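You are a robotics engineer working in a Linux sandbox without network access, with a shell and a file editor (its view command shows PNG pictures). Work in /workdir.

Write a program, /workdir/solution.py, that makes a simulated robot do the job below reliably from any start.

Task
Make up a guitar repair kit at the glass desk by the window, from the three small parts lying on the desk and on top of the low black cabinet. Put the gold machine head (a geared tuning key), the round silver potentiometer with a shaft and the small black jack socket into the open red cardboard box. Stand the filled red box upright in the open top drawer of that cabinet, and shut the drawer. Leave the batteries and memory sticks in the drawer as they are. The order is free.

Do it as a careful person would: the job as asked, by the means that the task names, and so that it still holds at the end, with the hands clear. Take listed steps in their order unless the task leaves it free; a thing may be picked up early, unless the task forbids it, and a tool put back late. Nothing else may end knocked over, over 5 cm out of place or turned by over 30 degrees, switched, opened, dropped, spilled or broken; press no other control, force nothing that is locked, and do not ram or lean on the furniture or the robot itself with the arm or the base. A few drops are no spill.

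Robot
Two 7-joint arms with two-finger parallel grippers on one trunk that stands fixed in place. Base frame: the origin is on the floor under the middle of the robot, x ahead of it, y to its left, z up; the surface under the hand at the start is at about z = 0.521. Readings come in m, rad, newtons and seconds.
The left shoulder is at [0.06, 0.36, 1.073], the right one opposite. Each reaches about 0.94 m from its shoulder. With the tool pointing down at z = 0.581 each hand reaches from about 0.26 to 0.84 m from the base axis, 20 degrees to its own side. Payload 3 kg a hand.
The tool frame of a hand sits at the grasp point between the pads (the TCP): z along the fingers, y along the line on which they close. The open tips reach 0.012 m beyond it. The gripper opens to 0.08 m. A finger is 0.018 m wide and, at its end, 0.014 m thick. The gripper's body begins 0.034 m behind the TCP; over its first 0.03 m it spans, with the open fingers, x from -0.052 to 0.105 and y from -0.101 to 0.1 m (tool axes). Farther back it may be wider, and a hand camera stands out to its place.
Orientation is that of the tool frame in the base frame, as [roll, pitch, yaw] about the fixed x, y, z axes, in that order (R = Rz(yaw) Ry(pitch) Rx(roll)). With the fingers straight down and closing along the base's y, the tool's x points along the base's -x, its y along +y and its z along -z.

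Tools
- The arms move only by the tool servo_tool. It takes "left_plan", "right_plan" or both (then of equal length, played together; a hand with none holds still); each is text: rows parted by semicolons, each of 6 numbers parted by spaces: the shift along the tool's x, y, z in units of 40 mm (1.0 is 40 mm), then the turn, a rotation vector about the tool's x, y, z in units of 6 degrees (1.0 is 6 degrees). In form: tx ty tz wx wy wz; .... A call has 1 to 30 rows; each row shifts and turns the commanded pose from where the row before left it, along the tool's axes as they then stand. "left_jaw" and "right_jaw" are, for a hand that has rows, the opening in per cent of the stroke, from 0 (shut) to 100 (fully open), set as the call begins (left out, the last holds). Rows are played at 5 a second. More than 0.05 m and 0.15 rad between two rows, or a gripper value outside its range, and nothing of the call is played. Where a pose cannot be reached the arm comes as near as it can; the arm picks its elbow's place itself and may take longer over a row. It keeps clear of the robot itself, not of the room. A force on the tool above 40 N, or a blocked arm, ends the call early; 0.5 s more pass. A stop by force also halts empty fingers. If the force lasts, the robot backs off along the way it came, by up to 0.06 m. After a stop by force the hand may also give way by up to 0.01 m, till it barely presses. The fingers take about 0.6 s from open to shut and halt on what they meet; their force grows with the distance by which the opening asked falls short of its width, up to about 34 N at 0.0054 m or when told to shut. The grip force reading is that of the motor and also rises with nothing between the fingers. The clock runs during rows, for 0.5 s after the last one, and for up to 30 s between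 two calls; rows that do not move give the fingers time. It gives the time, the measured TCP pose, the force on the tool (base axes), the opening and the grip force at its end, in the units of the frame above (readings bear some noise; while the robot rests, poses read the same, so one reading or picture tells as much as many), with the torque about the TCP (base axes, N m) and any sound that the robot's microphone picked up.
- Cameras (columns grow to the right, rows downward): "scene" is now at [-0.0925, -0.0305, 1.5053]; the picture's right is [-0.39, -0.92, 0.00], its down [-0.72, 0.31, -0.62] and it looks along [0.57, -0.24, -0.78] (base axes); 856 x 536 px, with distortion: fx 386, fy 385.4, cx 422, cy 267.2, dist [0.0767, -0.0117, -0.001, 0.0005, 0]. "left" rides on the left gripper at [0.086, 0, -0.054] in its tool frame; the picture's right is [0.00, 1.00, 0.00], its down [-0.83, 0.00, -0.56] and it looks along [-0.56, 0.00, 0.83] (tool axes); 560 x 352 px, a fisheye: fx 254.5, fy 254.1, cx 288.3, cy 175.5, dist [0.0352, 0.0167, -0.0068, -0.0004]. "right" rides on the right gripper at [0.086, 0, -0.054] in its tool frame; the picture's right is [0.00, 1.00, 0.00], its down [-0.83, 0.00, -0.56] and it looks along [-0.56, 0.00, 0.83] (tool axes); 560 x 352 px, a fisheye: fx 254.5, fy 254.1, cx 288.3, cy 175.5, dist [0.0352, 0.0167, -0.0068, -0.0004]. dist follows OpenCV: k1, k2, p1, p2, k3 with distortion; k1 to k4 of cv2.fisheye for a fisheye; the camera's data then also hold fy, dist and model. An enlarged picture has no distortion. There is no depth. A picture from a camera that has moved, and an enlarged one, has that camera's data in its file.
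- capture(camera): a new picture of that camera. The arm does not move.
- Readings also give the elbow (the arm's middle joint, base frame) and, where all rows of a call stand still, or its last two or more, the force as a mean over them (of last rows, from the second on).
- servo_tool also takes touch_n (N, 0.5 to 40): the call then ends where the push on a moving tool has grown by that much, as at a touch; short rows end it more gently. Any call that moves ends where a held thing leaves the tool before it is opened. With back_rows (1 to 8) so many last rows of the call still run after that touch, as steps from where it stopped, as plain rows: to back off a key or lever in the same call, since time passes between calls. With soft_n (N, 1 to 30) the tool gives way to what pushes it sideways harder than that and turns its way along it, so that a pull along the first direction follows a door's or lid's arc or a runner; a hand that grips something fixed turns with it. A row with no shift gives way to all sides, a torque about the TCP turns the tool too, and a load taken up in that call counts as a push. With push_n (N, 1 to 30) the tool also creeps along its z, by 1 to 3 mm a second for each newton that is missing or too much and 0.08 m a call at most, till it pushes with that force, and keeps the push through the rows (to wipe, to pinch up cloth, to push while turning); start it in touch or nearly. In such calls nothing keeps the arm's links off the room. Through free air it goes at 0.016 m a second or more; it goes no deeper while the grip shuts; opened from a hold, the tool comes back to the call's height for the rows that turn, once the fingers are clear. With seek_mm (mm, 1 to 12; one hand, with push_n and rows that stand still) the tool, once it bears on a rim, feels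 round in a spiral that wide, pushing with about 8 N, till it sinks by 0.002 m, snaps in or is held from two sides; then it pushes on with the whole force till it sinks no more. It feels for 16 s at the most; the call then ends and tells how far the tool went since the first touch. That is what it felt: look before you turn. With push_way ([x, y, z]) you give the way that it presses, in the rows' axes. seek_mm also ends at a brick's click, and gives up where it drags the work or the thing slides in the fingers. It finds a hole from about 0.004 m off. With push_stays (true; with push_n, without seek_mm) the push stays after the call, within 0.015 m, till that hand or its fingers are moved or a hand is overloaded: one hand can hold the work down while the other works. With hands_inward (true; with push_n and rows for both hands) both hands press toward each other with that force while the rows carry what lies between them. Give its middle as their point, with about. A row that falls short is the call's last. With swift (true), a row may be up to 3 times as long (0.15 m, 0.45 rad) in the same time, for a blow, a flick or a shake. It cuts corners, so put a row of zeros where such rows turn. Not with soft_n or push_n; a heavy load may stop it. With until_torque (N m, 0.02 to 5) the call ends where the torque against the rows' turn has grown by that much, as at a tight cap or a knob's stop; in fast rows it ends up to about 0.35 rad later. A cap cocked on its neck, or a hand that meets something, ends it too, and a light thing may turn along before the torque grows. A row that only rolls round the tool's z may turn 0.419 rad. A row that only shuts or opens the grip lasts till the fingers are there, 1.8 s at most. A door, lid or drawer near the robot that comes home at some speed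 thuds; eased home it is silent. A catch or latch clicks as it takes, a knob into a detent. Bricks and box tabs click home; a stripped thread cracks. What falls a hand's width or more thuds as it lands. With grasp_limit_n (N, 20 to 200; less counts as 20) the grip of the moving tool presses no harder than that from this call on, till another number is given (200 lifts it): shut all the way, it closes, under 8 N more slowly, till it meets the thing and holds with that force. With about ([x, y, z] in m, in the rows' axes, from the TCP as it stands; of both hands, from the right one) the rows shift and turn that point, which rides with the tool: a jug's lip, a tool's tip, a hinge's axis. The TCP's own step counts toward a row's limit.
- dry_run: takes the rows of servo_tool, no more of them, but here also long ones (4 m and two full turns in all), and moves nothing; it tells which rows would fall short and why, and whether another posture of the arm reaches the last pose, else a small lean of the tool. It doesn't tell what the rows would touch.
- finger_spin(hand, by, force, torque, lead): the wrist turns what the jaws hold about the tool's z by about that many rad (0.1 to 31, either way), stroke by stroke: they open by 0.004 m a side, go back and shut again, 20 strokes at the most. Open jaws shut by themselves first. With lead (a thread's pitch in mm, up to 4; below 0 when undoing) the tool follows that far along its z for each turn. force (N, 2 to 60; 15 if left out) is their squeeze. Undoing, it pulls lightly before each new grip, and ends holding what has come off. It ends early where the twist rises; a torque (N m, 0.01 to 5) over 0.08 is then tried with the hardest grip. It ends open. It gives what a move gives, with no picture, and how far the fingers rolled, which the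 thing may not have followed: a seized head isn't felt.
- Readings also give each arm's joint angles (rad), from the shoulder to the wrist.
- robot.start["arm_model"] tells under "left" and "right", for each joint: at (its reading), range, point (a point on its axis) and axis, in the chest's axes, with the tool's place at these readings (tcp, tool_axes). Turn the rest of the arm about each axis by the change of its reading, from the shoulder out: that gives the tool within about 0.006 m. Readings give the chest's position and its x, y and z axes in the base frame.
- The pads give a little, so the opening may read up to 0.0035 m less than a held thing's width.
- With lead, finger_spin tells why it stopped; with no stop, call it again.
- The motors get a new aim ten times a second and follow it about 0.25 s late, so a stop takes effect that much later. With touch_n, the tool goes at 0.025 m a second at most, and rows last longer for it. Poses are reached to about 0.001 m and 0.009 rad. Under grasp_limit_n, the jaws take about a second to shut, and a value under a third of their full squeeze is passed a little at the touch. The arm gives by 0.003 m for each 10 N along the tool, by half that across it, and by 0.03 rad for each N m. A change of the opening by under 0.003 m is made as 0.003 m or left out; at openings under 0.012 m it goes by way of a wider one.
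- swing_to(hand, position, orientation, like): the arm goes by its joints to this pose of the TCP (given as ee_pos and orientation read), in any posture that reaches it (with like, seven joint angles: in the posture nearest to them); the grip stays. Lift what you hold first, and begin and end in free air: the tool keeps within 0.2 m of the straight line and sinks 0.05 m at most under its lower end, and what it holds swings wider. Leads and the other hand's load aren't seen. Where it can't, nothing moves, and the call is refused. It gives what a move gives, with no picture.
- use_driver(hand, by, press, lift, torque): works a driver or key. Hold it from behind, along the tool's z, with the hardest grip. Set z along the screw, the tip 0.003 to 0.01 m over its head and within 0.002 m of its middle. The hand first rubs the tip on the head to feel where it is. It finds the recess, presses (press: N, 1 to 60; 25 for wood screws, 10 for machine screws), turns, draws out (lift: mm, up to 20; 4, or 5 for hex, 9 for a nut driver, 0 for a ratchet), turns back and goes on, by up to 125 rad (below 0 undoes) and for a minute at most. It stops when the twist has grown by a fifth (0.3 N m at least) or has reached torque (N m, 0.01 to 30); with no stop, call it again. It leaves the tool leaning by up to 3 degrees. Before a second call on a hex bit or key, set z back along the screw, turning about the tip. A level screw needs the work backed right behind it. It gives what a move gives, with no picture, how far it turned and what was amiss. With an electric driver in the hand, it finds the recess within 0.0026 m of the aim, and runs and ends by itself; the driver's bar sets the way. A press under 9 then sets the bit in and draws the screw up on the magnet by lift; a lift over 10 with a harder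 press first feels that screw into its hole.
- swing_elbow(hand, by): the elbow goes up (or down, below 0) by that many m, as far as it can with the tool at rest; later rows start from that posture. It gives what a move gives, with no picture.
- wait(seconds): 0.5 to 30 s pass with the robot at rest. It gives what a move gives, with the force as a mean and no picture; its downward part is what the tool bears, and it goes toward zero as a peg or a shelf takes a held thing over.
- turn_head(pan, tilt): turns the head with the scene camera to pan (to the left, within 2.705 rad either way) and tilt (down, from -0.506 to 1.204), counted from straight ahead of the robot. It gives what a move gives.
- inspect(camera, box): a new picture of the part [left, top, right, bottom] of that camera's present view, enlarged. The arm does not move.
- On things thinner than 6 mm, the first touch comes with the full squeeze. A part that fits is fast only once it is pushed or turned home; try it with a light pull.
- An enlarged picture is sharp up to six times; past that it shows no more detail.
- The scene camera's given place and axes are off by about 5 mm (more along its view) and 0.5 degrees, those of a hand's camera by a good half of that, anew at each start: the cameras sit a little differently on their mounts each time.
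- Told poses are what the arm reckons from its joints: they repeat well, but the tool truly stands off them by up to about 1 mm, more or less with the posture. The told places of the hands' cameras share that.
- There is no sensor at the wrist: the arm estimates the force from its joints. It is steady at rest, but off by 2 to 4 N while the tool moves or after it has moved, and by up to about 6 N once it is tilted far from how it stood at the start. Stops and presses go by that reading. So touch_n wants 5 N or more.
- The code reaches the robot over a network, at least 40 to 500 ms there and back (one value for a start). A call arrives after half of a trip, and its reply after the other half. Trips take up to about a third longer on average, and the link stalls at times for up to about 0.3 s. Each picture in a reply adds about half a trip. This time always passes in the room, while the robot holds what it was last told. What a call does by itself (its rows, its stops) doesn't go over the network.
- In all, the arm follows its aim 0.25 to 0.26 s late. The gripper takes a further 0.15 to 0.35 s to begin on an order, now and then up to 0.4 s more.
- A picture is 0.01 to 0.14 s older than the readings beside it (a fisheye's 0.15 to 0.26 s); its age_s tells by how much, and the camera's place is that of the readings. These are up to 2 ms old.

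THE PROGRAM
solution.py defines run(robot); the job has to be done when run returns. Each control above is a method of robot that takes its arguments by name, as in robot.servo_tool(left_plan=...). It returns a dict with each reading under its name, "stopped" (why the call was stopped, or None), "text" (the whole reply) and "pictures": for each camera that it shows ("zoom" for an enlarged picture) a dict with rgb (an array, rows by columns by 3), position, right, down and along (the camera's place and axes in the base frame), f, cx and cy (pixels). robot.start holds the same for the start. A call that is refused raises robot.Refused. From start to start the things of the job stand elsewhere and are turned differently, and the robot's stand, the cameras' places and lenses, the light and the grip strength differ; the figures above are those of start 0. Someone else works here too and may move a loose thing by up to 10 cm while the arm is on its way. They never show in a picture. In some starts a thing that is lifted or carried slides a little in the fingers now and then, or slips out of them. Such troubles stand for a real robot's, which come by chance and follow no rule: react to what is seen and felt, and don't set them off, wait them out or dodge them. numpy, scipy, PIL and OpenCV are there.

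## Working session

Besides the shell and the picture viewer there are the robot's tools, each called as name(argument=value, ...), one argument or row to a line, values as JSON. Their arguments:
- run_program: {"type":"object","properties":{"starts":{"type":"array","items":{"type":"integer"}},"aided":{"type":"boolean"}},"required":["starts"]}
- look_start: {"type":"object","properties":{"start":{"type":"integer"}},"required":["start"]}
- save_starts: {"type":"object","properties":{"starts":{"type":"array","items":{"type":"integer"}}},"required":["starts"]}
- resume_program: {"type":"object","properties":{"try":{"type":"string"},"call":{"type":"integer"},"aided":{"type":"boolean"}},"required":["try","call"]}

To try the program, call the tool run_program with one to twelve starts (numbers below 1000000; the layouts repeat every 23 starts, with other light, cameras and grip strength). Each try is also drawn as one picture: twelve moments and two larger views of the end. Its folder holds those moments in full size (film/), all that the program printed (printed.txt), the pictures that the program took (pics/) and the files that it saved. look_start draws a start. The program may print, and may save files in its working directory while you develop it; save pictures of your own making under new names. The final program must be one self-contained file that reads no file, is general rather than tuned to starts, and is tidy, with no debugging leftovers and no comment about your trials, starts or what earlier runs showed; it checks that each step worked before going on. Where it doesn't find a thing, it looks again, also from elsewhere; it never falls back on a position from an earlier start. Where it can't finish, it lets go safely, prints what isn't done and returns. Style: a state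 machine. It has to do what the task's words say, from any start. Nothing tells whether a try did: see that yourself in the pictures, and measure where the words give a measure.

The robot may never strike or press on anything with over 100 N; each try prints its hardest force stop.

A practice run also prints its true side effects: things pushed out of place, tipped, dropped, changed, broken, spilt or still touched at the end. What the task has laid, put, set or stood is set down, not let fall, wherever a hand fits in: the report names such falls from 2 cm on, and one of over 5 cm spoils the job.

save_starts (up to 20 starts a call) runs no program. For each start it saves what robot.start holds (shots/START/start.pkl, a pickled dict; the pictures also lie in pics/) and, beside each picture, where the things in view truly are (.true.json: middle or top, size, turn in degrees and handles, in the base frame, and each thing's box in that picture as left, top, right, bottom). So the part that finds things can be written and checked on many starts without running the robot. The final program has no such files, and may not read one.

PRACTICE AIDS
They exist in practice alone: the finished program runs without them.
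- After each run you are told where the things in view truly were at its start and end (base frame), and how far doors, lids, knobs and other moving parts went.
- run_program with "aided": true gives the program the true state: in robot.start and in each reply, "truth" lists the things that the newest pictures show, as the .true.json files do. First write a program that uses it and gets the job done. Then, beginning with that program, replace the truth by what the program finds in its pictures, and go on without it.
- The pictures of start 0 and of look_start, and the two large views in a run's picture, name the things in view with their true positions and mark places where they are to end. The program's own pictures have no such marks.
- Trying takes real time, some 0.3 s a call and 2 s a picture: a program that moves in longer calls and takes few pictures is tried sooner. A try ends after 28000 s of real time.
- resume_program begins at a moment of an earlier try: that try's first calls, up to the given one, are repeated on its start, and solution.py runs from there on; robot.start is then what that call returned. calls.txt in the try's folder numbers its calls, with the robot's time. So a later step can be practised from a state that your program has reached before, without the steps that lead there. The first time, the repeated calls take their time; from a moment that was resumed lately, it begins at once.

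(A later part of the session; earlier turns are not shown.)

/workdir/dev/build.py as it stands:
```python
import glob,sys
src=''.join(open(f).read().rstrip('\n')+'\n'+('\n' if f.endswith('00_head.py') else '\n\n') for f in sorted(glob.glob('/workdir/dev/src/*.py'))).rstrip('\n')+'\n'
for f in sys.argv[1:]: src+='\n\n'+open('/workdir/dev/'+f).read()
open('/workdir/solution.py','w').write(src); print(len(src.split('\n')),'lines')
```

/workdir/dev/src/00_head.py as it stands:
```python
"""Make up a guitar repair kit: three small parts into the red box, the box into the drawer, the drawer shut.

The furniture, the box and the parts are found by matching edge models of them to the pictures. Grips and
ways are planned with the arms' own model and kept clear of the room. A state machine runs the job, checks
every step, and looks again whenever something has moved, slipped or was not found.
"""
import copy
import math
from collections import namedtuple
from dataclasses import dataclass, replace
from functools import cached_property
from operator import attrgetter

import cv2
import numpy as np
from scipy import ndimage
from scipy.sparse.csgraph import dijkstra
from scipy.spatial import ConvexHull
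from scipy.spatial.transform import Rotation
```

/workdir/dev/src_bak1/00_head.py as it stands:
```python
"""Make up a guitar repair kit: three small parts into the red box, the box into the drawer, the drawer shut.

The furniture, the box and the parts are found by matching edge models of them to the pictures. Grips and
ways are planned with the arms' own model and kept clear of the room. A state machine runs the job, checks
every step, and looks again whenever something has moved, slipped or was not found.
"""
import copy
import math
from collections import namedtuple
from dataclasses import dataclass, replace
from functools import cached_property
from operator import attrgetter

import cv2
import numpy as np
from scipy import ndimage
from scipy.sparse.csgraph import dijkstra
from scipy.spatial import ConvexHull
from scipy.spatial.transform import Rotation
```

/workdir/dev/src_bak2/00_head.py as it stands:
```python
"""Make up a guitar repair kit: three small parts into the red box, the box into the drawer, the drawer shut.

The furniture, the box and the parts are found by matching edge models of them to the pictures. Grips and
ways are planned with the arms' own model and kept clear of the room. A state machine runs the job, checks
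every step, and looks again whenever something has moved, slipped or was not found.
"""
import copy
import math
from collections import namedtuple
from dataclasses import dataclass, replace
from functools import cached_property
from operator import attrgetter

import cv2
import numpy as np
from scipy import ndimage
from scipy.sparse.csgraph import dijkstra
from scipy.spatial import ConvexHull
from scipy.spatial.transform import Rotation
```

View /workdir/dev/missed.png

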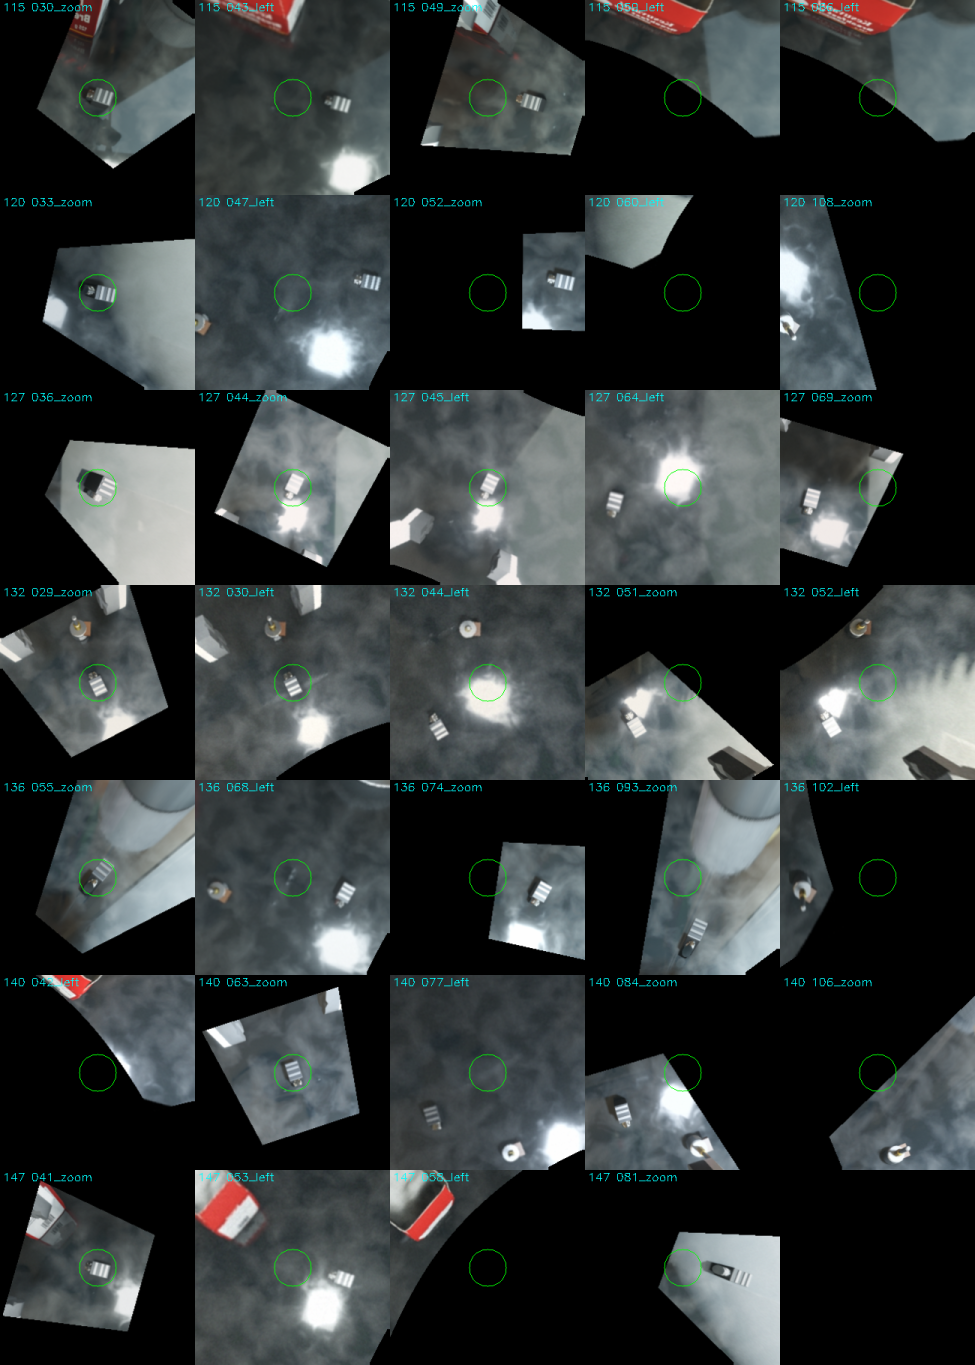

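run_program(
  starts=[148,149,150,151,152,153,154,155,156,157,158,159],
)

```text
start 148: the program ran to its end; ended at 306 s after 152 calls; force stops 0; side effects: none; picture: runs/042_start148/film.png
truly, at the start (base frame, m): spare machine head middle [0.847, -0.519, 0.708], turned -43.0 degrees; tea box middle [0.737, 0.014, 0.789], turned 50.0 degrees; two hundred fifty k potentiometer middle [0.667, 0.181, 0.765], turned -70.0 degrees; jack socket middle [0.812, 0.277, 0.758], turned 74.0 degrees; vcab top [0.579, -0.388, 0.521], turned -90.0 degrees; vase cabinet top drawer middle [0.52, -0.388, 0.563], slid to 0.3 (shut 0.0, open 0.328)
truly, at the end (base frame, m): spare machine head middle [0.81, -0.386, 0.556], turned -104.0 degrees; tea box middle [0.823, -0.386, 0.56], turned -1.0 degrees; vase cabinet top drawer middle [0.82, -0.388, 0.563], slid to -0.0 (shut 0.0, open 0.328); printer power button middle [0.697, -0.78, 1.055], slid to -0.0 (shut 0.0, open 0.002)
truly, parts that move: vase cabinet top drawer slides from 0 (shut) to 328 (open) mm: 300 at the start, -0 to 300 on the way, -0 at the end; printer power button slides from 0 (shut) to 2 (open) mm: -0 at the start, -0 to -0 on the way, -0 at the end; desk lamp arm turns from -25 (shut) to 20 (open) degrees: -0 at the start, -0 to -0 on the way, -0 at the end; desk lamp switch turns from -7 (shut) to 7 (open) degrees: 7 at the start, 7 to 7 on the way, 7 at the end; inner tower top drawer slides from 0 (shut) to 296 (open) mm: 0 at the start, 0 to 0 on the way, 0 at the end; outer tower top drawer slides from 0 (shut) to 296 (open) mm: 0 at the start, 0 to 0 on the way, 0 at the end; printer paper cassette slides from 0 (shut) to 268 (open) mm: 0 at the start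, 0 to 0 on the way, 0 at the end; laminator heat knob turns from 0 (shut) to 270 (open) degrees: 0 at the start, 0 to 0 on the way, 0 at the end
put_part: the jack socket slipped from the fingers
The kit is in the drawer and the drawer is shut.

start 149: the program ran to its end; ended at 381 s after 194 calls; force stops 0; side effects: none; picture: runs/042_start149/film.png
truly, at the start (base frame, m): spare machine head middle [0.923, -0.496, 0.708], turned 20.0 degrees; tea box middle [0.82, 0.151, 0.789], turned 44.0 degrees; two hundred fifty k potentiometer middle [0.709, 0.346, 0.765], turned -24.0 degrees; jack socket middle [0.891, 0.271, 0.758], turned 87.0 degrees; vcab top [0.679, -0.388, 0.521], turned -90.0 degrees; vase cabinet top drawer middle [0.62, -0.388, 0.563], slid to 0.3 (shut 0.0, open 0.328)
truly, at the end (base frame, m): spare machine head middle [0.933, -0.385, 0.554], turned 133.0 degrees; tea box middle [0.916, -0.386, 0.56], turned 0.0 degrees; vase cabinet top drawer middle [0.92, -0.388, 0.563], slid to -0.0 (shut 0.0, open 0.328)
truly, parts that move: vase cabinet top drawer slides from 0 (shut) to 328 (open) mm: 300 at the start, -0 to 300 on the way, -0 at the end; printer power button slides from 0 (shut) to 2 (open) mm: -0 at the start, -0 to -0 on the way, -0 at the end; desk lamp arm turns from -25 (shut) to 20 (open) degrees: -0 at the start, -0 to -0 on the way, -0 at the end; desk lamp switch turns from -7 (shut) to 7 (open) degrees: 7 at the start, 7 to 7 on the way, 7 at the end; outer tower top drawer slides from 0 (shut) to 296 (open) mm: 0 at the start, 0 to 0 on the way, 0 at the end; inner tower top drawer slides from 0 (shut) to 296 (open) mm: 0 at the start, 0 to 0 on the way, 0 at the end; laminator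 heat knob turns from 0 (shut) to 270 (open) degrees: 0 at the start, 0 to 0 on the way, 0 at the end; vase cabinet middle drawer slides from 0 (shut) to 328 (open) mm: 0 at the start, 0 to 0 on the way, 0 at the end
put_part: the jack socket slipped from the fingers
The kit is in the drawer and the drawer is shut.

start 150: the program ran to its end; ended at 329 s after 150 calls; force stops 0; side effects: none; picture: runs/042_start150/film.png
truly, at the start (base frame, m): spare machine head middle [0.907, -0.409, 0.708], turned -24.0 degrees; tea box middle [0.601, -0.062, 0.789], turned -161.0 degrees; two hundred fifty k potentiometer middle [0.633, 0.228, 0.765], turned 172.0 degrees; jack socket middle [0.889, 0.293, 0.758], turned -155.0 degrees; vcab top [0.579, -0.438, 0.521], turned -90.0 degrees; vase cabinet top drawer middle [0.52, -0.438, 0.563], slid to 0.3 (shut 0.0, open 0.328)
truly, at the end (base frame, m): spare machine head middle [0.813, -0.437, 0.554], turned -105.0 degrees; tea box middle [0.819, -0.441, 0.56], turned 180.0 degrees; vase cabinet top drawer middle [0.82, -0.438, 0.563], slid to -0.0 (shut 0.0, open 0.328); printer power button middle [0.697, -0.83, 1.055], slid to -0.0 (shut 0.0, open 0.002)
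truly, parts that move: vase cabinet top drawer slides from 0 (shut) to 328 (open) mm: 300 at the start, -0 to 300 on the way, -0 at the end; printer power button slides from 0 (shut) to 2 (open) mm: -0 at the start, -0 to -0 on the way, -0 at the end; desk lamp arm turns from -25 (shut) to 20 (open) degrees: -0 at the start, -0 to -0 on the way, -0 at the end; inner tower top drawer slides from 0 (shut) to 296 (open) mm: 0 at the start, 0 to 0 on the way, 0 at the end; desk lamp switch turns from -7 (shut) to 7 (open) degrees: 7 at the start, 7 to 7 on the way, 7 at the end; outer tower top drawer slides from 0 (shut) to 296 (open) mm: 0 at the start, 0 to 0 on the way, 0 at the end; vase cabinet middle drawer slides from 0 (shut) to 328 (open) mm: 0 at the start, 0 to 0 on the way, 0 at the end; vase cabinet lock turns from 0 (shut) to 90 (open) degrees: 0 at the start, 0 to 0 on the way, 0 at the end
The kit is in the drawer and the drawer is shut.

start 151: the program ran to its end; ended at 356 s after 197 calls; force stops 0; side effects: none; picture: runs/042_start151/film.png
truly, at the start (base frame, m): spare machine head middle [0.683, -0.416, 0.708], turned -70.0 degrees; tea box middle [0.722, -0.006, 0.789], turned -96.0 degrees; two hundred fifty k potentiometer middle [0.784, 0.227, 0.765], turned 95.0 degrees; jack socket middle [0.593, 0.271, 0.758], turned -112.0 degrees; vcab top [0.579, -0.388, 0.521], turned -90.0 degrees; vase cabinet top drawer middle [0.52, -0.388, 0.563], slid to 0.3 (shut 0.0, open 0.328); desk lamp arm middle [0.913, 0.139, 1.136], turned to -0.0 degrees (shut -25.0, open 20.0); printer power button middle [0.697, -0.78, 1.055], slid to -0.0 (shut 0.0, open 0.002)
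truly, at the end (base frame, m): spare machine head middle [0.803, -0.401, 0.554], turned -82.0 degrees; tea box middle [0.815, -0.388, 0.56], turned 179.0 degrees; vase cabinet top drawer middle [0.82, -0.388, 0.563], slid to -0.0 (shut 0.0, open 0.328)
truly, parts that move: vase cabinet top drawer slides from 0 (shut) to 328 (open) mm: 300 at the start, -0 to 300 on the way, -0 at the end; desk lamp arm turns from -25 (shut) to 20 (open) degrees: -0 at the start, -0 to -0 on the way, -0 at the end; printer power button slides from 0 (shut) to 2 (open) mm: -0 at the start, -0 to -0 on the way, -0 at the end; inner tower top drawer slides from 0 (shut) to 296 (open) mm: 0 at the start, 0 to 0 on the way, 0 at the end; desk lamp switch turns from -7 (shut) to 7 (open) degrees: 7 at the start, 7 to 7 on the way, 7 at the end; outer tower top drawer slides from 0 (shut) to 296 (open) mm: 0 at the start, 0 to 0 on the way, 0 at the end; vase cabinet middle drawer slides from 0 (shut) to 328 (open) mm: 0 at the start, 0 to 0 on the way, 0 at the end; vase cabinet lock turns from 0 (shut) to 90 (open) degrees: 0 at the start, 0 to 0 on the way, 0 at the end
put_part: the jack socket slipped from the fingers
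put_part: the jack socket slipped from the fingers
put_part: the machine head slipped from the fingers
The kit is in the drawer and the drawer is shut.

start 152: the program ran to its end; ended at 387 s after 169 calls; force stops 0; side effects: none; picture: runs/042_start152/film.png
truly, at the start (base frame, m): spare machine head middle [0.779, -0.351, 0.708], turned 167.0 degrees; tea box middle [0.796, -0.034, 0.789], turned 164.0 degrees; two hundred fifty k potentiometer middle [0.616, 0.314, 0.765], turned 78.0 degrees; jack socket middle [0.934, 0.263, 0.758], turned 23.0 degrees; vcab top [0.629, -0.438, 0.521], turned -90.0 degrees; vase cabinet top drawer middle [0.57, -0.438, 0.563], slid to 0.3 (shut 0.0, open 0.328); desk lamp arm middle [0.963, 0.089, 1.136], turned to -0.0 degrees (shut -25.0, open 20.0)
truly, at the end (base frame, m): spare machine head middle [0.882, -0.413, 0.542], turned 91.0 degrees; tea box middle [0.877, -0.432, 0.56], turned 0.0 degrees; vase cabinet top drawer middle [0.87, -0.438, 0.563], slid to -0.0 (shut 0.0, open 0.328); computer mouse middle [0.355, 0.725, 0.675], turned 20.0 degrees
truly, parts that move: vase cabinet top drawer slides from 0 (shut) to 328 (open) mm: 300 at the start, -0 to 300 on the way, -0 at the end; desk lamp arm turns from -25 (shut) to 20 (open) degrees: -0 at the start, -0 to -0 on the way, -0 at the end; printer power button slides from 0 (shut) to 2 (open) mm: -0 at the start, -0 to -0 on the way, -0 at the end; desk lamp switch turns from -7 (shut) to 7 (open) degrees: 7 at the start, 7 to 7 on the way, 7 at the end; outer tower top drawer slides from 0 (shut) to 296 (open) mm: 0 at the start, 0 to 0 on the way, 0 at the end; monitor power button slides from 0 (shut) to 2 (open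) mm: -0 at the start, -0 to -0 on the way, -0 at the end; inner tower top drawer slides from 0 (shut) to 296 (open) mm: 0 at the start, 0 to 0 on the way, 0 at the end; vase cabinet middle drawer slides from 0 (shut) to 328 (open) mm: 0 at the start, 0 to 0 on the way, 0 at the end
stow_box: the red box has slid in the fingers
The kit is in the drawer and the drawer is shut.

start 153: the program ran to its end; ended at 448 s after 220 calls; force stops 0; side effects: none; picture: runs/042_start153/film.png
truly, at the start (base frame, m): spare machine head middle [0.893, -0.529, 0.708], turned -37.0 degrees; tea box middle [0.807, 0.068, 0.789], turned -146.0 degrees; two hundred fifty k potentiometer middle [0.655, 0.18, 0.765], turned 174.0 degrees; jack socket middle [0.778, 0.232, 0.758], turned -56.0 degrees; vcab top [0.579, -0.488, 0.521], turned -90.0 degrees; vase cabinet top drawer middle [0.52, -0.488, 0.563], slid to 0.3 (shut 0.0, open 0.328); printer power button middle [0.697, -0.88, 1.055], slid to -0.0 (shut 0.0, open 0.002)
truly, at the end (base frame, m): spare machine head middle [0.792, -0.485, 0.554], turned -104.0 degrees; tea box middle [0.8, -0.485, 0.56], turned 180.0 degrees; vase cabinet top drawer middle [0.82, -0.488, 0.563], slid to -0.0 (shut 0.0, open 0.328); computer mouse middle [0.305, 0.675, 0.675], turned 20.0 degrees
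truly, parts that move: vase cabinet top drawer slides from 0 (shut) to 328 (open) mm: 300 at the start, -0 to 300 on the way, -0 at the end; printer power button slides from 0 (shut) to 2 (open) mm: -0 at the start, -0 to -0 on the way, -0 at the end; desk lamp arm turns from -25 (shut) to 20 (open) degrees: -0 at the start, -0 to -0 on the way, -0 at the end; desk lamp switch turns from -7 (shut) to 7 (open) degrees: 7 at the start, 7 to 7 on the way, 7 at the end; outer tower top drawer slides from 0 (shut) to 296 (open) mm: 0 at the start, 0 to 0 on the way, 0 at the end; inner tower top drawer slides from 0 (shut) to 296 (open) mm: 0 at the start, 0 to 0 on the way, 0 at the end; vase cabinet middle drawer slides from 0 (shut) to 328 (open) mm: 0 at the start, 0 to 0 on the way, 0 at the end; vase cabinet lock turns from 0 (shut) to 90 (open) degrees: 0 at the start, 0 to 0 on the way, 0 at the end
put_part: the jack socket slipped from the fingers
stow_box: the right hand was held up with the red box
The kit is in the drawer and the drawer is shut.

start 154: the program ran to its end; ended at 342 s after 166 calls; force stops 0; side effects: none; picture: runs/042_start154/film.png
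truly, at the start (base frame, m): spare machine head middle [0.937, 0.227, 0.708], turned -165.0 degrees; tea box middle [0.534, 0.319, 0.789], turned 174.0 degrees; two hundred fifty k potentiometer middle [0.326, 0.584, 0.765], turned -101.0 degrees; jack socket middle [0.447, 0.668, 0.758], turned 65.0 degrees; vcab top [0.719, 0.1, 0.521], turned -45.0 degrees; vase cabinet top drawer middle [0.678, 0.058, 0.563], slid to 0.3 (shut 0.0, open 0.328); desk lamp switch middle [0.641, 0.59, 0.791], turned to 7.0 degrees (shut -7.0, open 7.0); desk lamp middle [0.671, 0.62, 0.933], turned 45.0 degrees
truly, at the end (base frame, m): spare machine head middle [0.882, 0.258, 0.554], turned -42.0 degrees; vase cabinet top drawer middle [0.89, 0.27, 0.563], slid to -0.0 (shut 0.0, open 0.328); desk lamp arm middle [0.583, 0.708, 1.136], turned to -0.0 degrees (shut -25.0, open 20.0)
truly, parts that move: vase cabinet top drawer slides from 0 (shut) to 328 (open) mm: 300 at the start, -0 to 300 on the way, -0 at the end; desk lamp switch turns from -7 (shut) to 7 (open) degrees: 7 at the start, 7 to 7 on the way, 7 at the end; desk lamp arm turns from -25 (shut) to 20 (open) degrees: -0 at the start, -0 to -0 on the way, -0 at the end; inner tower top drawer slides from 0 (shut) to 296 (open) mm: 0 at the start, 0 to 0 on the way, 0 at the end; outer tower top drawer slides from 0 (shut) to 296 (open) mm: 0 at the start, 0 to 0 on the way, 0 at the end; vase cabinet middle drawer slides from 0 (shut) to 328 (open) mm: 0 at the start, 0 to 0 on the way, 0 at the end; vase cabinet lock turns from 0 (shut) to 90 (open) degrees: -0 at the start, -0 to -0 on the way, 0 at the end; printer power button slides from 0 (shut) to 2 (open) mm: -0 at the start, -0 to -0 on the way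, -0 at the end
The kit is in the drawer and the drawer is shut.

start 155: the program ran to its end; ended at 330 s after 142 calls; force stops 0; side effects: none; picture: runs/042_start155/film.png
truly, at the start (base frame, m): spare machine head middle [0.877, -0.271, 0.708], turned 171.0 degrees; tea box middle [0.605, 0.014, 0.789], turned 18.0 degrees; two hundred fifty k potentiometer middle [0.842, 0.194, 0.765], turned 92.0 degrees; jack socket middle [0.866, 0.27, 0.758], turned -26.0 degrees; vcab top [0.579, -0.388, 0.521], turned -90.0 degrees; vase cabinet top drawer middle [0.52, -0.388, 0.563], slid to 0.3 (shut 0.0, open 0.328); desk lamp arm middle [0.913, 0.139, 1.136], turned to -0.0 degrees (shut -25.0, open 20.0)
truly, at the end (base frame, m): spare machine head middle [0.82, -0.407, 0.545], turned 61.0 degrees; tea box middle [0.814, -0.394, 0.56], turned 1.0 degrees; vase cabinet top drawer middle [0.82, -0.388, 0.563], slid to -0.0 (shut 0.0, open 0.328); printer power button middle [0.697, -0.78, 1.055], slid to -0.0 (shut 0.0, open 0.002)
truly, parts that move: vase cabinet top drawer slides from 0 (shut) to 328 (open) mm: 300 at the start, -0 to 300 on the way, -0 at the end; desk lamp arm turns from -25 (shut) to 20 (open) degrees: -0 at the start, -0 to -0 on the way, -0 at the end; printer power button slides from 0 (shut) to 2 (open) mm: -0 at the start, -0 to -0 on the way, -0 at the end; inner tower top drawer slides from 0 (shut) to 296 (open) mm: 0 at the start, 0 to 0 on the way, 0 at the end; desk lamp switch turns from -7 (shut) to 7 (open) degrees: 7 at the start, 7 to 7 on the way, 7 at the end; outer tower top drawer slides from 0 (shut) to 296 (open) mm: 0 at the start, 0 to 0 on the way, 0 at the end; vase cabinet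 lock turns from 0 (shut) to 90 (open) degrees: -0 at the start, -0 to -0 on the way, 0 at the end; vase cabinet middle drawer slides from 0 (shut) to 328 (open) mm: 0 at the start, 0 to 0 on the way, 0 at the end
pick_part: the fingers missed the jack socket
The kit is in the drawer and the drawer is shut.

start 156: the program ran to its end; ended at 636 s after 288 calls; force stops 0; side effects: machinehead on the floor; picture: runs/042_start156/film.png
truly, at the start (base frame, m): spare machine head middle [0.759, -0.31, 0.708], turned 26.0 degrees; tea box middle [0.621, 0.053, 0.789], turned -4.0 degrees; two hundred fifty k potentiometer middle [0.597, 0.292, 0.765], turned -99.0 degrees; jack socket middle [0.729, 0.218, 0.758], turned -55.0 degrees; vcab top [0.579, -0.388, 0.521], turned -90.0 degrees; vase cabinet top drawer middle [0.52, -0.388, 0.563], slid to 0.3 (shut 0.0, open 0.328); desk lamp arm middle [0.913, 0.139, 1.136], turned to -0.0 degrees (shut -25.0, open 20.0)
truly, at the end (base frame, m): spare machine head middle [0.249, 0.047, 0.008], turned 179.0 degrees; vase cabinet top drawer middle [0.82, -0.388, 0.563], slid to -0.0 (shut 0.0, open 0.328)
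truly, parts that move: vase cabinet top drawer slides from 0 (shut) to 328 (open) mm: 300 at the start, -0 to 300 on the way, -0 at the end; desk lamp arm turns from -25 (shut) to 20 (open) degrees: -0 at the start, -0 to -0 on the way, -0 at the end; printer power button slides from 0 (shut) to 2 (open) mm: -0 at the start, -0 to -0 on the way, -0 at the end; desk lamp switch turns from -7 (shut) to 7 (open) degrees: 7 at the start, 7 to 7 on the way, 7 at the end; inner tower top drawer slides from 0 (shut) to 296 (open) mm: 0 at the start, 0 to 0 on the way, 0 at the end; outer tower top drawer slides from 0 (shut) to 296 (open) mm: 0 at the start, 0 to 0 on the way, 0 at the end; vase cabinet middle drawer slides from 0 (shut) to 328 (open) mm: 0 at the start, 0 to 0 on the way, 0 at the end; monitor power button slides from 0 (shut) to 2 (open) mm: -0 at the start, -0 to -0 on the way, -0 at the end
put_part: the machine head slipped from the fingers
put_part: the machine head slipped from the fingers
The machine head was not found.
Not done: the machine head is not known to be in the box.

start 157: the program ran to its end; ended at 292 s after 164 calls; force stops 0; side effects: none; picture: runs/042_start157/film.png
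truly, at the start (base frame, m): spare machine head middle [0.866, -0.319, 0.708], turned -151.0 degrees; tea box middle [0.825, 0.095, 0.789], turned 127.0 degrees; two hundred fifty k potentiometer middle [0.971, 0.354, 0.765], turned 87.0 degrees; jack socket middle [0.921, 0.322, 0.758], turned 122.0 degrees; vcab top [0.729, -0.238, 0.521], turned -90.0 degrees; vase cabinet top drawer middle [0.67, -0.238, 0.563], slid to 0.3 (shut 0.0, open 0.328); desk lamp arm middle [1.063, 0.289, 1.136], turned to -0.0 degrees (shut -25.0, open 20.0)
truly, at the end (base frame, m): spare machine head middle [0.965, -0.241, 0.554], turned -102.0 degrees; tea box middle [0.967, -0.238, 0.56], turned 0.0 degrees; vase cabinet top drawer middle [0.97, -0.238, 0.563], slid to -0.0 (shut 0.0, open 0.328)
truly, parts that move: vase cabinet top drawer slides from 0 (shut) to 328 (open) mm: 300 at the start, 0 to 300 on the way, -0 at the end; desk lamp arm turns from -25 (shut) to 20 (open) degrees: -0 at the start, -0 to -0 on the way, -0 at the end; desk lamp switch turns from -7 (shut) to 7 (open) degrees: 7 at the start, 7 to 7 on the way, 7 at the end; outer tower top drawer slides from 0 (shut) to 296 (open) mm: 0 at the start, 0 to 0 on the way, 0 at the end; inner tower top drawer slides from 0 (shut) to 296 (open) mm: 0 at the start, 0 to 0 on the way, 0 at the end; printer power button slides from 0 (shut) to 2 (open) mm: -0 at the start, -0 to -0 on the way, -0 at the end; vase cabinet lock turns from 0 (shut) to 90 (open) degrees: -0 at the start, -0 to -0 on the way, 0 at the end; vase cabinet middle drawer slides from 0 (shut) to 328 (open) mm: 0 at the start, 0 to 0 on the way, 0 at the end
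The kit is in the drawer and the drawer is shut.

start 158: the program ran to its end; ended at 393 s after 190 calls; force stops 0; side effects: none; picture: runs/042_start158/film.png
truly, at the start (base frame, m): spare machine head middle [0.88, -0.29, 0.708], turned -69.0 degrees; tea box middle [0.671, -0.15, 0.789], turned -7.0 degrees; two hundred fifty k potentiometer middle [0.775, 0.259, 0.765], turned 98.0 degrees; jack socket middle [0.738, 0.305, 0.758], turned -96.0 degrees; vcab top [0.629, -0.438, 0.521], turned -90.0 degrees; vase cabinet top drawer middle [0.57, -0.438, 0.563], slid to 0.3 (shut 0.0, open 0.328)
truly, at the end (base frame, m): spare machine head middle [0.868, -0.441, 0.558], turned 82.0 degrees; tea box middle [0.865, -0.442, 0.56], turned -180.0 degrees; vase cabinet top drawer middle [0.87, -0.438, 0.563], slid to -0.0 (shut 0.0, open 0.328); computer mouse middle [0.355, 0.725, 0.675], turned 20.0 degrees
truly, parts that move: vase cabinet top drawer slides from 0 (shut) to 328 (open) mm: 300 at the start, -0 to 300 on the way, -0 at the end; printer power button slides from 0 (shut) to 2 (open) mm: -0 at the start, -0 to -0 on the way, -0 at the end; desk lamp switch turns from -7 (shut) to 7 (open) degrees: 7 at the start, 7 to 7 on the way, 7 at the end; outer tower top drawer slides from 0 (shut) to 296 (open) mm: 0 at the start, 0 to 0 on the way, 0 at the end; desk lamp arm turns from -25 (shut) to 20 (open) degrees: -0 at the start, -0 to -0 on the way, -0 at the end; inner tower top drawer slides from 0 (shut) to 296 (open) mm: 0 at the start, 0 to 0 on the way, 0 at the end; vase cabinet middle drawer slides from 0 (shut) to 328 (open) mm: 0 at the start, 0 to 0 on the way, 0 at the end; vase cabinet lock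 turns from 0 (shut) to 90 (open) degrees: 0 at the start, 0 to 0 on the way, 0 at the end
The kit is in the drawer and the drawer is shut.

start 159: the program ran to its end; ended at 327 s after 167 calls; force stops 0; side effects: none; picture: runs/042_start159/film.png
truly, at the start (base frame, m): spare machine head middle [0.82, -0.509, 0.708], turned -60.0 degrees; tea box middle [0.716, -0.237, 0.789], turned -177.0 degrees; two hundred fifty k potentiometer middle [0.745, 0.062, 0.765], turned 122.0 degrees; jack socket middle [0.845, 0.047, 0.758], turned -141.0 degrees; vcab top [0.629, -0.538, 0.521], turned -90.0 degrees; vase cabinet top drawer middle [0.57, -0.538, 0.563], slid to 0.3 (shut 0.0, open 0.328); desk lamp arm middle [0.963, -0.011, 1.136], turned to -0.0 degrees (shut -25.0, open 20.0)
truly, at the end (base frame, m): spare machine head middle [0.87, -0.534, 0.558], turned 103.0 degrees; tea box middle [0.864, -0.534, 0.56], turned 0.0 degrees; vase cabinet top drawer middle [0.87, -0.538, 0.563], slid to -0.0 (shut 0.0, open 0.328); computer mouse middle [0.355, 0.625, 0.675], turned 20.0 degrees
truly, parts that move: vase cabinet top drawer slides from 0 (shut) to 328 (open) mm: 300 at the start, -0 to 300 on the way, -0 at the end; desk lamp arm turns from -25 (shut) to 20 (open) degrees: -0 at the start, -0 to -0 on the way, -0 at the end; printer power button slides from 0 (shut) to 2 (open) mm: -0 at the start, -0 to -0 on the way, -0 at the end; desk lamp switch turns from -7 (shut) to 7 (open) degrees: 7 at the start, 7 to 7 on the way, 7 at the end; outer tower top drawer slides from 0 (shut) to 296 (open) mm: 0 at the start, 0 to 0 on the way, 0 at the end; monitor power button slides from 0 (shut) to 2 (open) mm: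 -0 at the start, -0 to -0 on the way, -0 at the end; inner tower top drawer slides from 0 (shut) to 296 (open) mm: 0 at the start, 0 to 0 on the way, 0 at the end; vase cabinet middle drawer slides from 0 (shut) to 328 (open) mm: 0 at the start, 0 to 0 on the way, 0 at the end
put_part: the machine head slipped from the fingers
The kit is in the drawer and the drawer is shut.
```

View /workdir/runs/042_start156/film.png

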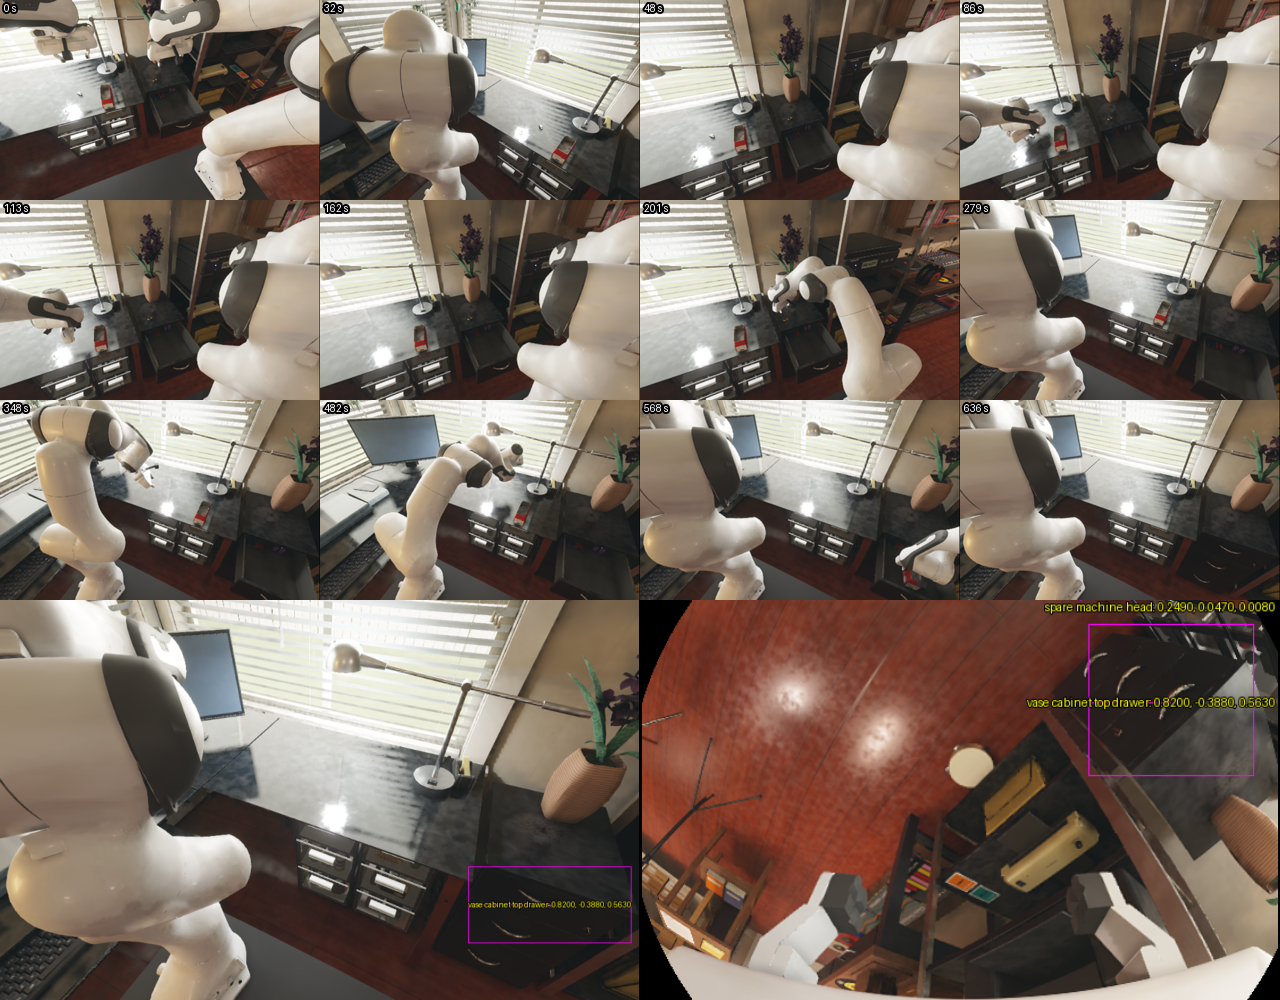

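```bash
cd /workdir/dev; python build.py devtools.py
```

```text
1966 lines
```

run_program(
  starts=[156,153],
  aided=true,
)

```text
start 156: the program ran to its end; ended at 338 s after 166 calls; force stops 0; side effects: none; picture: runs/043_start156/film.png
truly, at the start (base frame, m): spare machine head middle [0.759, -0.31, 0.708], turned 26.0 degrees; tea box middle [0.621, 0.053, 0.789], turned -4.0 degrees; two hundred fifty k potentiometer middle [0.597, 0.292, 0.765], turned -99.0 degrees; jack socket middle [0.729, 0.218, 0.758], turned -55.0 degrees; vcab top [0.579, -0.388, 0.521], turned -90.0 degrees; vase cabinet top drawer middle [0.52, -0.388, 0.563], slid to 0.3 (shut 0.0, open 0.328); desk lamp arm middle [0.913, 0.139, 1.136], turned to -0.0 degrees (shut -25.0, open 20.0)
truly, at the end (base frame, m): spare machine head middle [0.819, -0.385, 0.554], turned 78.0 degrees; tea box middle [0.812, -0.388, 0.56], turned 0.0 degrees; vase cabinet top drawer middle [0.82, -0.388, 0.563], slid to -0.0 (shut 0.0, open 0.328); printer power button middle [0.697, -0.78, 1.055], slid to -0.0 (shut 0.0, open 0.002)
truly, parts that move: vase cabinet top drawer slides from 0 (shut) to 328 (open) mm: 300 at the start, -0 to 300 on the way, -0 at the end; desk lamp arm turns from -25 (shut) to 20 (open) degrees: -0 at the start, -0 to -0 on the way, -0 at the end; printer power button slides from 0 (shut) to 2 (open) mm: -0 at the start, -0 to -0 on the way, -0 at the end; desk lamp switch turns from -7 (shut) to 7 (open) degrees: 7 at the start, 7 to 7 on the way, 7 at the end; inner tower top drawer slides from 0 (shut) to 296 (open) mm: 0 at the start, 0 to 0 on the way, 0 at the end; outer tower top drawer slides from 0 (shut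) to 296 (open) mm: 0 at the start, 0 to 0 on the way, 0 at the end; vase cabinet middle drawer slides from 0 (shut) to 328 (open) mm: 0 at the start, 0 to 0 on the way, 0 at the end; vase cabinet lock turns from 0 (shut) to 90 (open) degrees: 0 at the start, 0 to 0 on the way, 0 at the end
pick_part: the fingers missed the jack socket
The kit is in the drawer and the drawer is shut.

start 153: the program ran to its end; ended at 354 s after 167 calls; force stops 0; side effects: none; picture: runs/043_start153/film.png
truly, at the start (base frame, m): spare machine head middle [0.893, -0.529, 0.708], turned -37.0 degrees; tea box middle [0.807, 0.068, 0.789], turned -146.0 degrees; two hundred fifty k potentiometer middle [0.655, 0.18, 0.765], turned 174.0 degrees; jack socket middle [0.778, 0.232, 0.758], turned -56.0 degrees; vcab top [0.579, -0.488, 0.521], turned -90.0 degrees; vase cabinet top drawer middle [0.52, -0.488, 0.563], slid to 0.3 (shut 0.0, open 0.328); printer power button middle [0.697, -0.88, 1.055], slid to -0.0 (shut 0.0, open 0.002)
truly, at the end (base frame, m): spare machine head middle [0.802, -0.465, 0.542], turned 89.0 degrees; tea box middle [0.81, -0.484, 0.56], turned 179.0 degrees; vase cabinet top drawer middle [0.82, -0.488, 0.563], slid to -0.0 (shut 0.0, open 0.328); computer mouse middle [0.305, 0.675, 0.675], turned 20.0 degrees
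truly, parts that move: vase cabinet top drawer slides from 0 (shut) to 328 (open) mm: 300 at the start, -0 to 300 on the way, -0 at the end; printer power button slides from 0 (shut) to 2 (open) mm: -0 at the start, -0 to -0 on the way, -0 at the end; desk lamp arm turns from -25 (shut) to 20 (open) degrees: -0 at the start, -0 to -0 on the way, -0 at the end; desk lamp switch turns from -7 (shut) to 7 (open) degrees: 7 at the start, 7 to 7 on the way, 7 at the end; outer tower top drawer slides from 0 (shut) to 296 (open) mm: 0 at the start, 0 to 0 on the way, 0 at the end; inner tower top drawer slides from 0 (shut) to 296 (open) mm: 0 at the start, 0 to 0 on the way, 0 at the end; vase cabinet middle drawer slides from 0 (shut) to 328 (open) mm: 0 at the start, 0 to 0 on the way, 0 at the end; vase cabinet lock turns from 0 (shut) to 90 (open) degrees: 0 at the start, 0 to 0 on the way, 0 at the end
The kit is in the drawer and the drawer is shut.
```

```bash
cd /workdir; cp dev/final_v2.py solution.py; d=$(ls -d runs/*_start156 | tail -1); echo $d; grep -n "" $d/dev.txt | sed -n '/machine head$/,$p' | cut -c1-210 | head -70
```

```text
runs/043_start156
42:#99 t=167 pick_part right machine head
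43:    #111 match machine 0.33 span 0.03 v1 r1 [ 0.759 -0.311  0.708] up 1.00 err [-0. -1. -0.] 0
44:    #114 take right machine [ 0.753 -0.301  0.726] sweep 0 tilt 0.00 bite 7.0 width 4.8 got 5.1 short -0.095
45:#114 t=189 put_part  
46:      truth spare ma [0.76, -0.312, 0.721] 24.0 1 
47:      truth spare ma [0.627, 0.05, 0.872] 73.0 2 
48:    #118 match red box 0.23 span 0.04 v1 r1 [0.623 0.055 0.789] up 1.00 err [2. 2. 0.] 1
49:      truth spare ma [0.63, 0.053, 0.786] 74.0 2 
50:   #120 servo_tool stopped in row 19 (right hand): the force on the tool changed by as much as was asked; the [] [0.6182, 0.0547, 0.8074] 0.0051
51:#123 t=207 check_box  
52:    #125 match red box 0.23 span 0.04 v1 r1 [0.623 0.054 0.789] up 1.00 err [2. 1. 0.] 1
53:#125 t=209 stow_box right 
54:    #129 match red box 0.34 span 0.04 v1 r1 [0.622 0.052 0.789] up 1.00 err [ 1. -1.  0.] 0
55:    #133 take right red box [0.622 0.052 0.798] sweep 0 tilt 0.00 bite 10.0 width 64.0 got 64.6 short -0.106
56:      truth spare ma [0.629, 0.055, 0.797] 73.0 4 
57:      truth tea box [0.621, 0.052, 0.803] -4.0 0 
58:      truth two hund [0.6, 0.054, 0.782] -107.0 0 
59:      truth jack soc [0.637, 0.046, 0.775] 174.0 0 
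60:      truth spare ma [0.672, -0.106, 0.783] 75.0 4 
61:      truth tea box [0.664, -0.108, 0.789] -3.0 0 
62:      truth two hund [0.643, -0.106, 0.768] -106.0 0 
63:      truth jack soc [0.681, -0.114, 0.761] 175.0 0 
64:      truth spare ma [0.518, -0.385, 0.58] 78.0 4 
65:      truth tea box [0.511, -0.387, 0.586] 0.0 0 
66:      truth two hund [0.489, -0.387, 0.565] -103.0 0 
67:      truth jack soc [0.528, -0.392, 0.557] 178.0 0 
68:      truth spare ma [0.519, -0.386, 0.555] 78.0 4 
69:      truth tea box [0.512, -0.388, 0.56] 0.0 0 
70:      truth two hund [0.49, -0.388, 0.539] -103.0 0 
71:      truth jack soc [0.529, -0.393, 0.532] 178.0 0 
72:   #137 servo_tool stopped in row 11 (right hand): the force on the tool changed by as much as was asked; the [] [0.5204, -0.3879, 0.5826] 0.0643
73:    #142 match red box 0.29 span 0.04 v1 r1 [ 0.513 -0.389  0.56 ] up 1.00 err [ 1. -1.  0.] 0
74:    drawer 0.292 [ 0.667 -0.387] 0.28200000000000003
75:#147 t=249 shut_drawer  
76:      truth spare ma [0.602, -0.386, 0.554] 78.0 4 
77:      truth tea box [0.595, -0.388, 0.56] 0.0 0 
78:      truth two hund [0.573, -0.388, 0.539] -103.0 0 
79:      truth jack soc [0.611, -0.393, 0.532] 178.0 0 
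80:      truth vase cab [0.602, -0.388, 0.563] None None 0.2178
81:      truth spare ma [0.703, -0.386, 0.554] 78.0 4 
82:      truth tea box [0.696, -0.388, 0.56] 0.0 0 
83:      truth two hund [0.674, -0.388, 0.539] -103.0 0 
84:      truth jack soc [0.712, -0.393, 0.532] 178.0 0 
85:      truth vase cab [0.704, -0.388, 0.563] None None 0.1166
86:      truth spare ma [0.804, -0.385, 0.554] 78.0 4 
87:      truth tea box [0.797, -0.388, 0.56] 0.0 0 
88:      truth two hund [0.775, -0.388, 0.539] -103.0 0 
89:      truth jack soc [0.813, -0.393, 0.532] 178.0 0 
90:      truth vase cab [0.805, -0.388, 0.563] None None 0.0155
91:      truth spare ma [0.819, -0.385, 0.554] 78.0 4 
92:      truth tea box [0.812, -0.388, 0.56] 0.0 0 
93:      truth two hund [0.79, -0.388, 0.539] -103.0 0 
94:      truth jack soc [0.829, -0.393, 0.532] 178.0 0 
95:      truth vase cab [0.82, -0.388, 0.563] None None -0.0
96:   #156 servo_tool stopped in row 6 (right hand): the force on the tool changed by as much as was asked; the  [] [0.6521, -0.2861, 0.6584] 0.0
97:    drawer 0.004 [ 0.667 -0.386] 0.0
98:#163 t=281 finish  
99:#163 t=281 recover  
100:t=285
```

```bash
cd /workdir; cmp solution.py dev/final_v2.py && echo same; wc solution.py; ls runs/042_start156; cat runs/042_start156/printed.txt; wc -l runs/042_start156/calls.txt; ls runs/042_start156/pics | wc -l
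```

```text
same
 1890 11456 96537 solution.py
calls.txt
film
film.png
pics
printed.txt
solution.py
put_part: the machine head slipped from the fingers
put_part: the machine head slipped from the fingers
The machine head was not found.
Not done: the machine head is not known to be in the box.
288 runs/042_start156/calls.txt
122
```

```bash
cd /workdir; cut -c1-170 runs/042_start156/calls.txt | head -170
```

```text
1 9.4 s swing_to
2 11.2 s swing_to
3 13.1 s swing_to
4 14.9 s swing_to
5 16.9 s swing_to
6 18.7 s turn_head
7 19.1 s capture
8 19.5 s inspect
9 28.2 s turn_head
10 28.5 s capture
11 29.1 s inspect
12 31.7 s turn_head
13 32.0 s capture
14 32.5 s inspect
15 35.6 s turn_head
16 35.9 s capture
17 36.5 s inspect
18 39.7 s inspect
19 42.5 s inspect
20 44.6 s turn_head
21 44.9 s capture
22 45.4 s inspect
23 47.6 s turn_head
24 47.9 s capture
25 48.4 s inspect
26 49.0 s inspect
27 52.0 s servo_tool
28 53.8 s swing_to
29 56.1 s swing_to
30 58.5 s swing_to
31 60.1 s swing_to
32 61.4 s wait
33 61.7 s inspect
34 62.6 s capture
35 66.3 s servo_tool
36 69.2 s swing_to
37 72.0 s swing_to
38 73.4 s wait
39 73.7 s inspect
40 76.4 s servo_tool
41 78.1 s swing_to
42 79.4 s wait
43 79.7 s inspect
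44 81.4 s servo_tool
45 86.0 s servo_tool
46 87.8 s servo_tool
47 89.3 s servo_tool
48 93.6 s servo_tool
49 94.9 s wait
50 95.2 s capture
51 97.1 s servo_tool
52 100.9 s servo_tool
53 102.7 s servo_tool
54 105.0 s servo_tool
55 106.3 s wait
56 106.6 s capture
57 110.5 s servo_tool
58 112.8 s swing_to
59 114.3 s swing_to
60 115.6 s wait
61 115.9 s inspect
62 119.7 s servo_tool
63 124.3 s servo_tool
64 126.1 s servo_tool
65 127.6 s servo_tool
66 132.2 s servo_tool
67 136.2 s servo_tool
68 137.5 s wait
69 137.8 s capture
70 139.6 s servo_tool
71 144.0 s servo_tool
72 145.4 s servo_tool
73 147.9 s servo_tool
74 149.2 s wait
75 149.5 s capture
76 152.1 s swing_to
77 153.7 s swing_to
78 155.4 s swing_to
79 157.1 s swing_to
80 158.8 s swing_to
81 161.5 s servo_tool
82 163.3 s swing_to
83 165.0 s swing_to
84 166.6 s swing_to
85 168.2 s swing_to
86 169.6 s swing_to
87 170.9 s wait
88 171.3 s inspect
89 174.2 s servo_tool
90 178.6 s servo_tool
91 180.4 s servo_tool
92 181.8 s servo_tool
93 183.8 s servo_tool
94 185.4 s wait
95 187.3 s servo_tool
96 189.1 s swing_to
97 190.4 s wait
98 190.7 s capture
99 194.9 s servo_tool
100 197.0 s swing_to
101 198.3 s wait
102 198.7 s inspect
103 201.4 s servo_tool
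104 206.0 s servo_tool
105 207.8 s servo_tool
106 209.2 s servo_tool
107 211.6 s servo_tool
108 213.2 s wait
109 215.0 s servo_tool
110 216.9 s swing_to
111 218.4 s wait
112 218.7 s capture
113 221.6 s servo_tool
114 224.3 s swing_to
115 226.9 s swing_to
116 228.2 s wait
117 228.6 s capture
118 230.0 s servo_tool
119 232.6 s swing_to
120 235.1 s swing_to
121 236.4 s wait
122 236.8 s inspect
123 241.6 s swing_to
124 243.2 s swing_to
125 244.9 s swing_to
126 247.1 s swing_to
127 247.4 s inspect
128 255.9 s inspect
129 263.5 s inspect
130 270.3 s inspect
131 276.9 s inspect
132 279.2 s turn_head
133 279.5 s capture
134 280.0 s inspect
135 287.9 s inspect
136 288.6 s inspect
137 293.2 s inspect
138 295.4 s servo_tool
139 297.8 s swing_to
140 299.3 s swing_to
141 301.0 s swing_to
142 303.3 s swing_to
143 304.6 s wait
144 304.9 s inspect
145 313.2 s servo_tool
146 315.8 s swing_to
147 317.5 s swing_to
148 319.1 s swing_to
149 320.4 s wait
150 320.8 s capture
151 323.7 s servo_tool
152 326.1 s swing_to
153 328.4 s swing_to
154 330.6 s swing_to
155 331.9 s wait
156 332.3 s capture
157 334.4 s swing_to
158 336.1 s swing_to
159 337.6 s swing_to
160 339.9 s swing_to
161 341.7 s servo_tool
162 343.4 s swing_to
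163 345.1 s swing_to
164 346.6 s swing_to
165 347.9 s wait
166 348.3 s capture
167 356.4 s servo_tool
168 357.7 s swing_to
169 360.6 s swing_to
170 363.4 s swing_to
```

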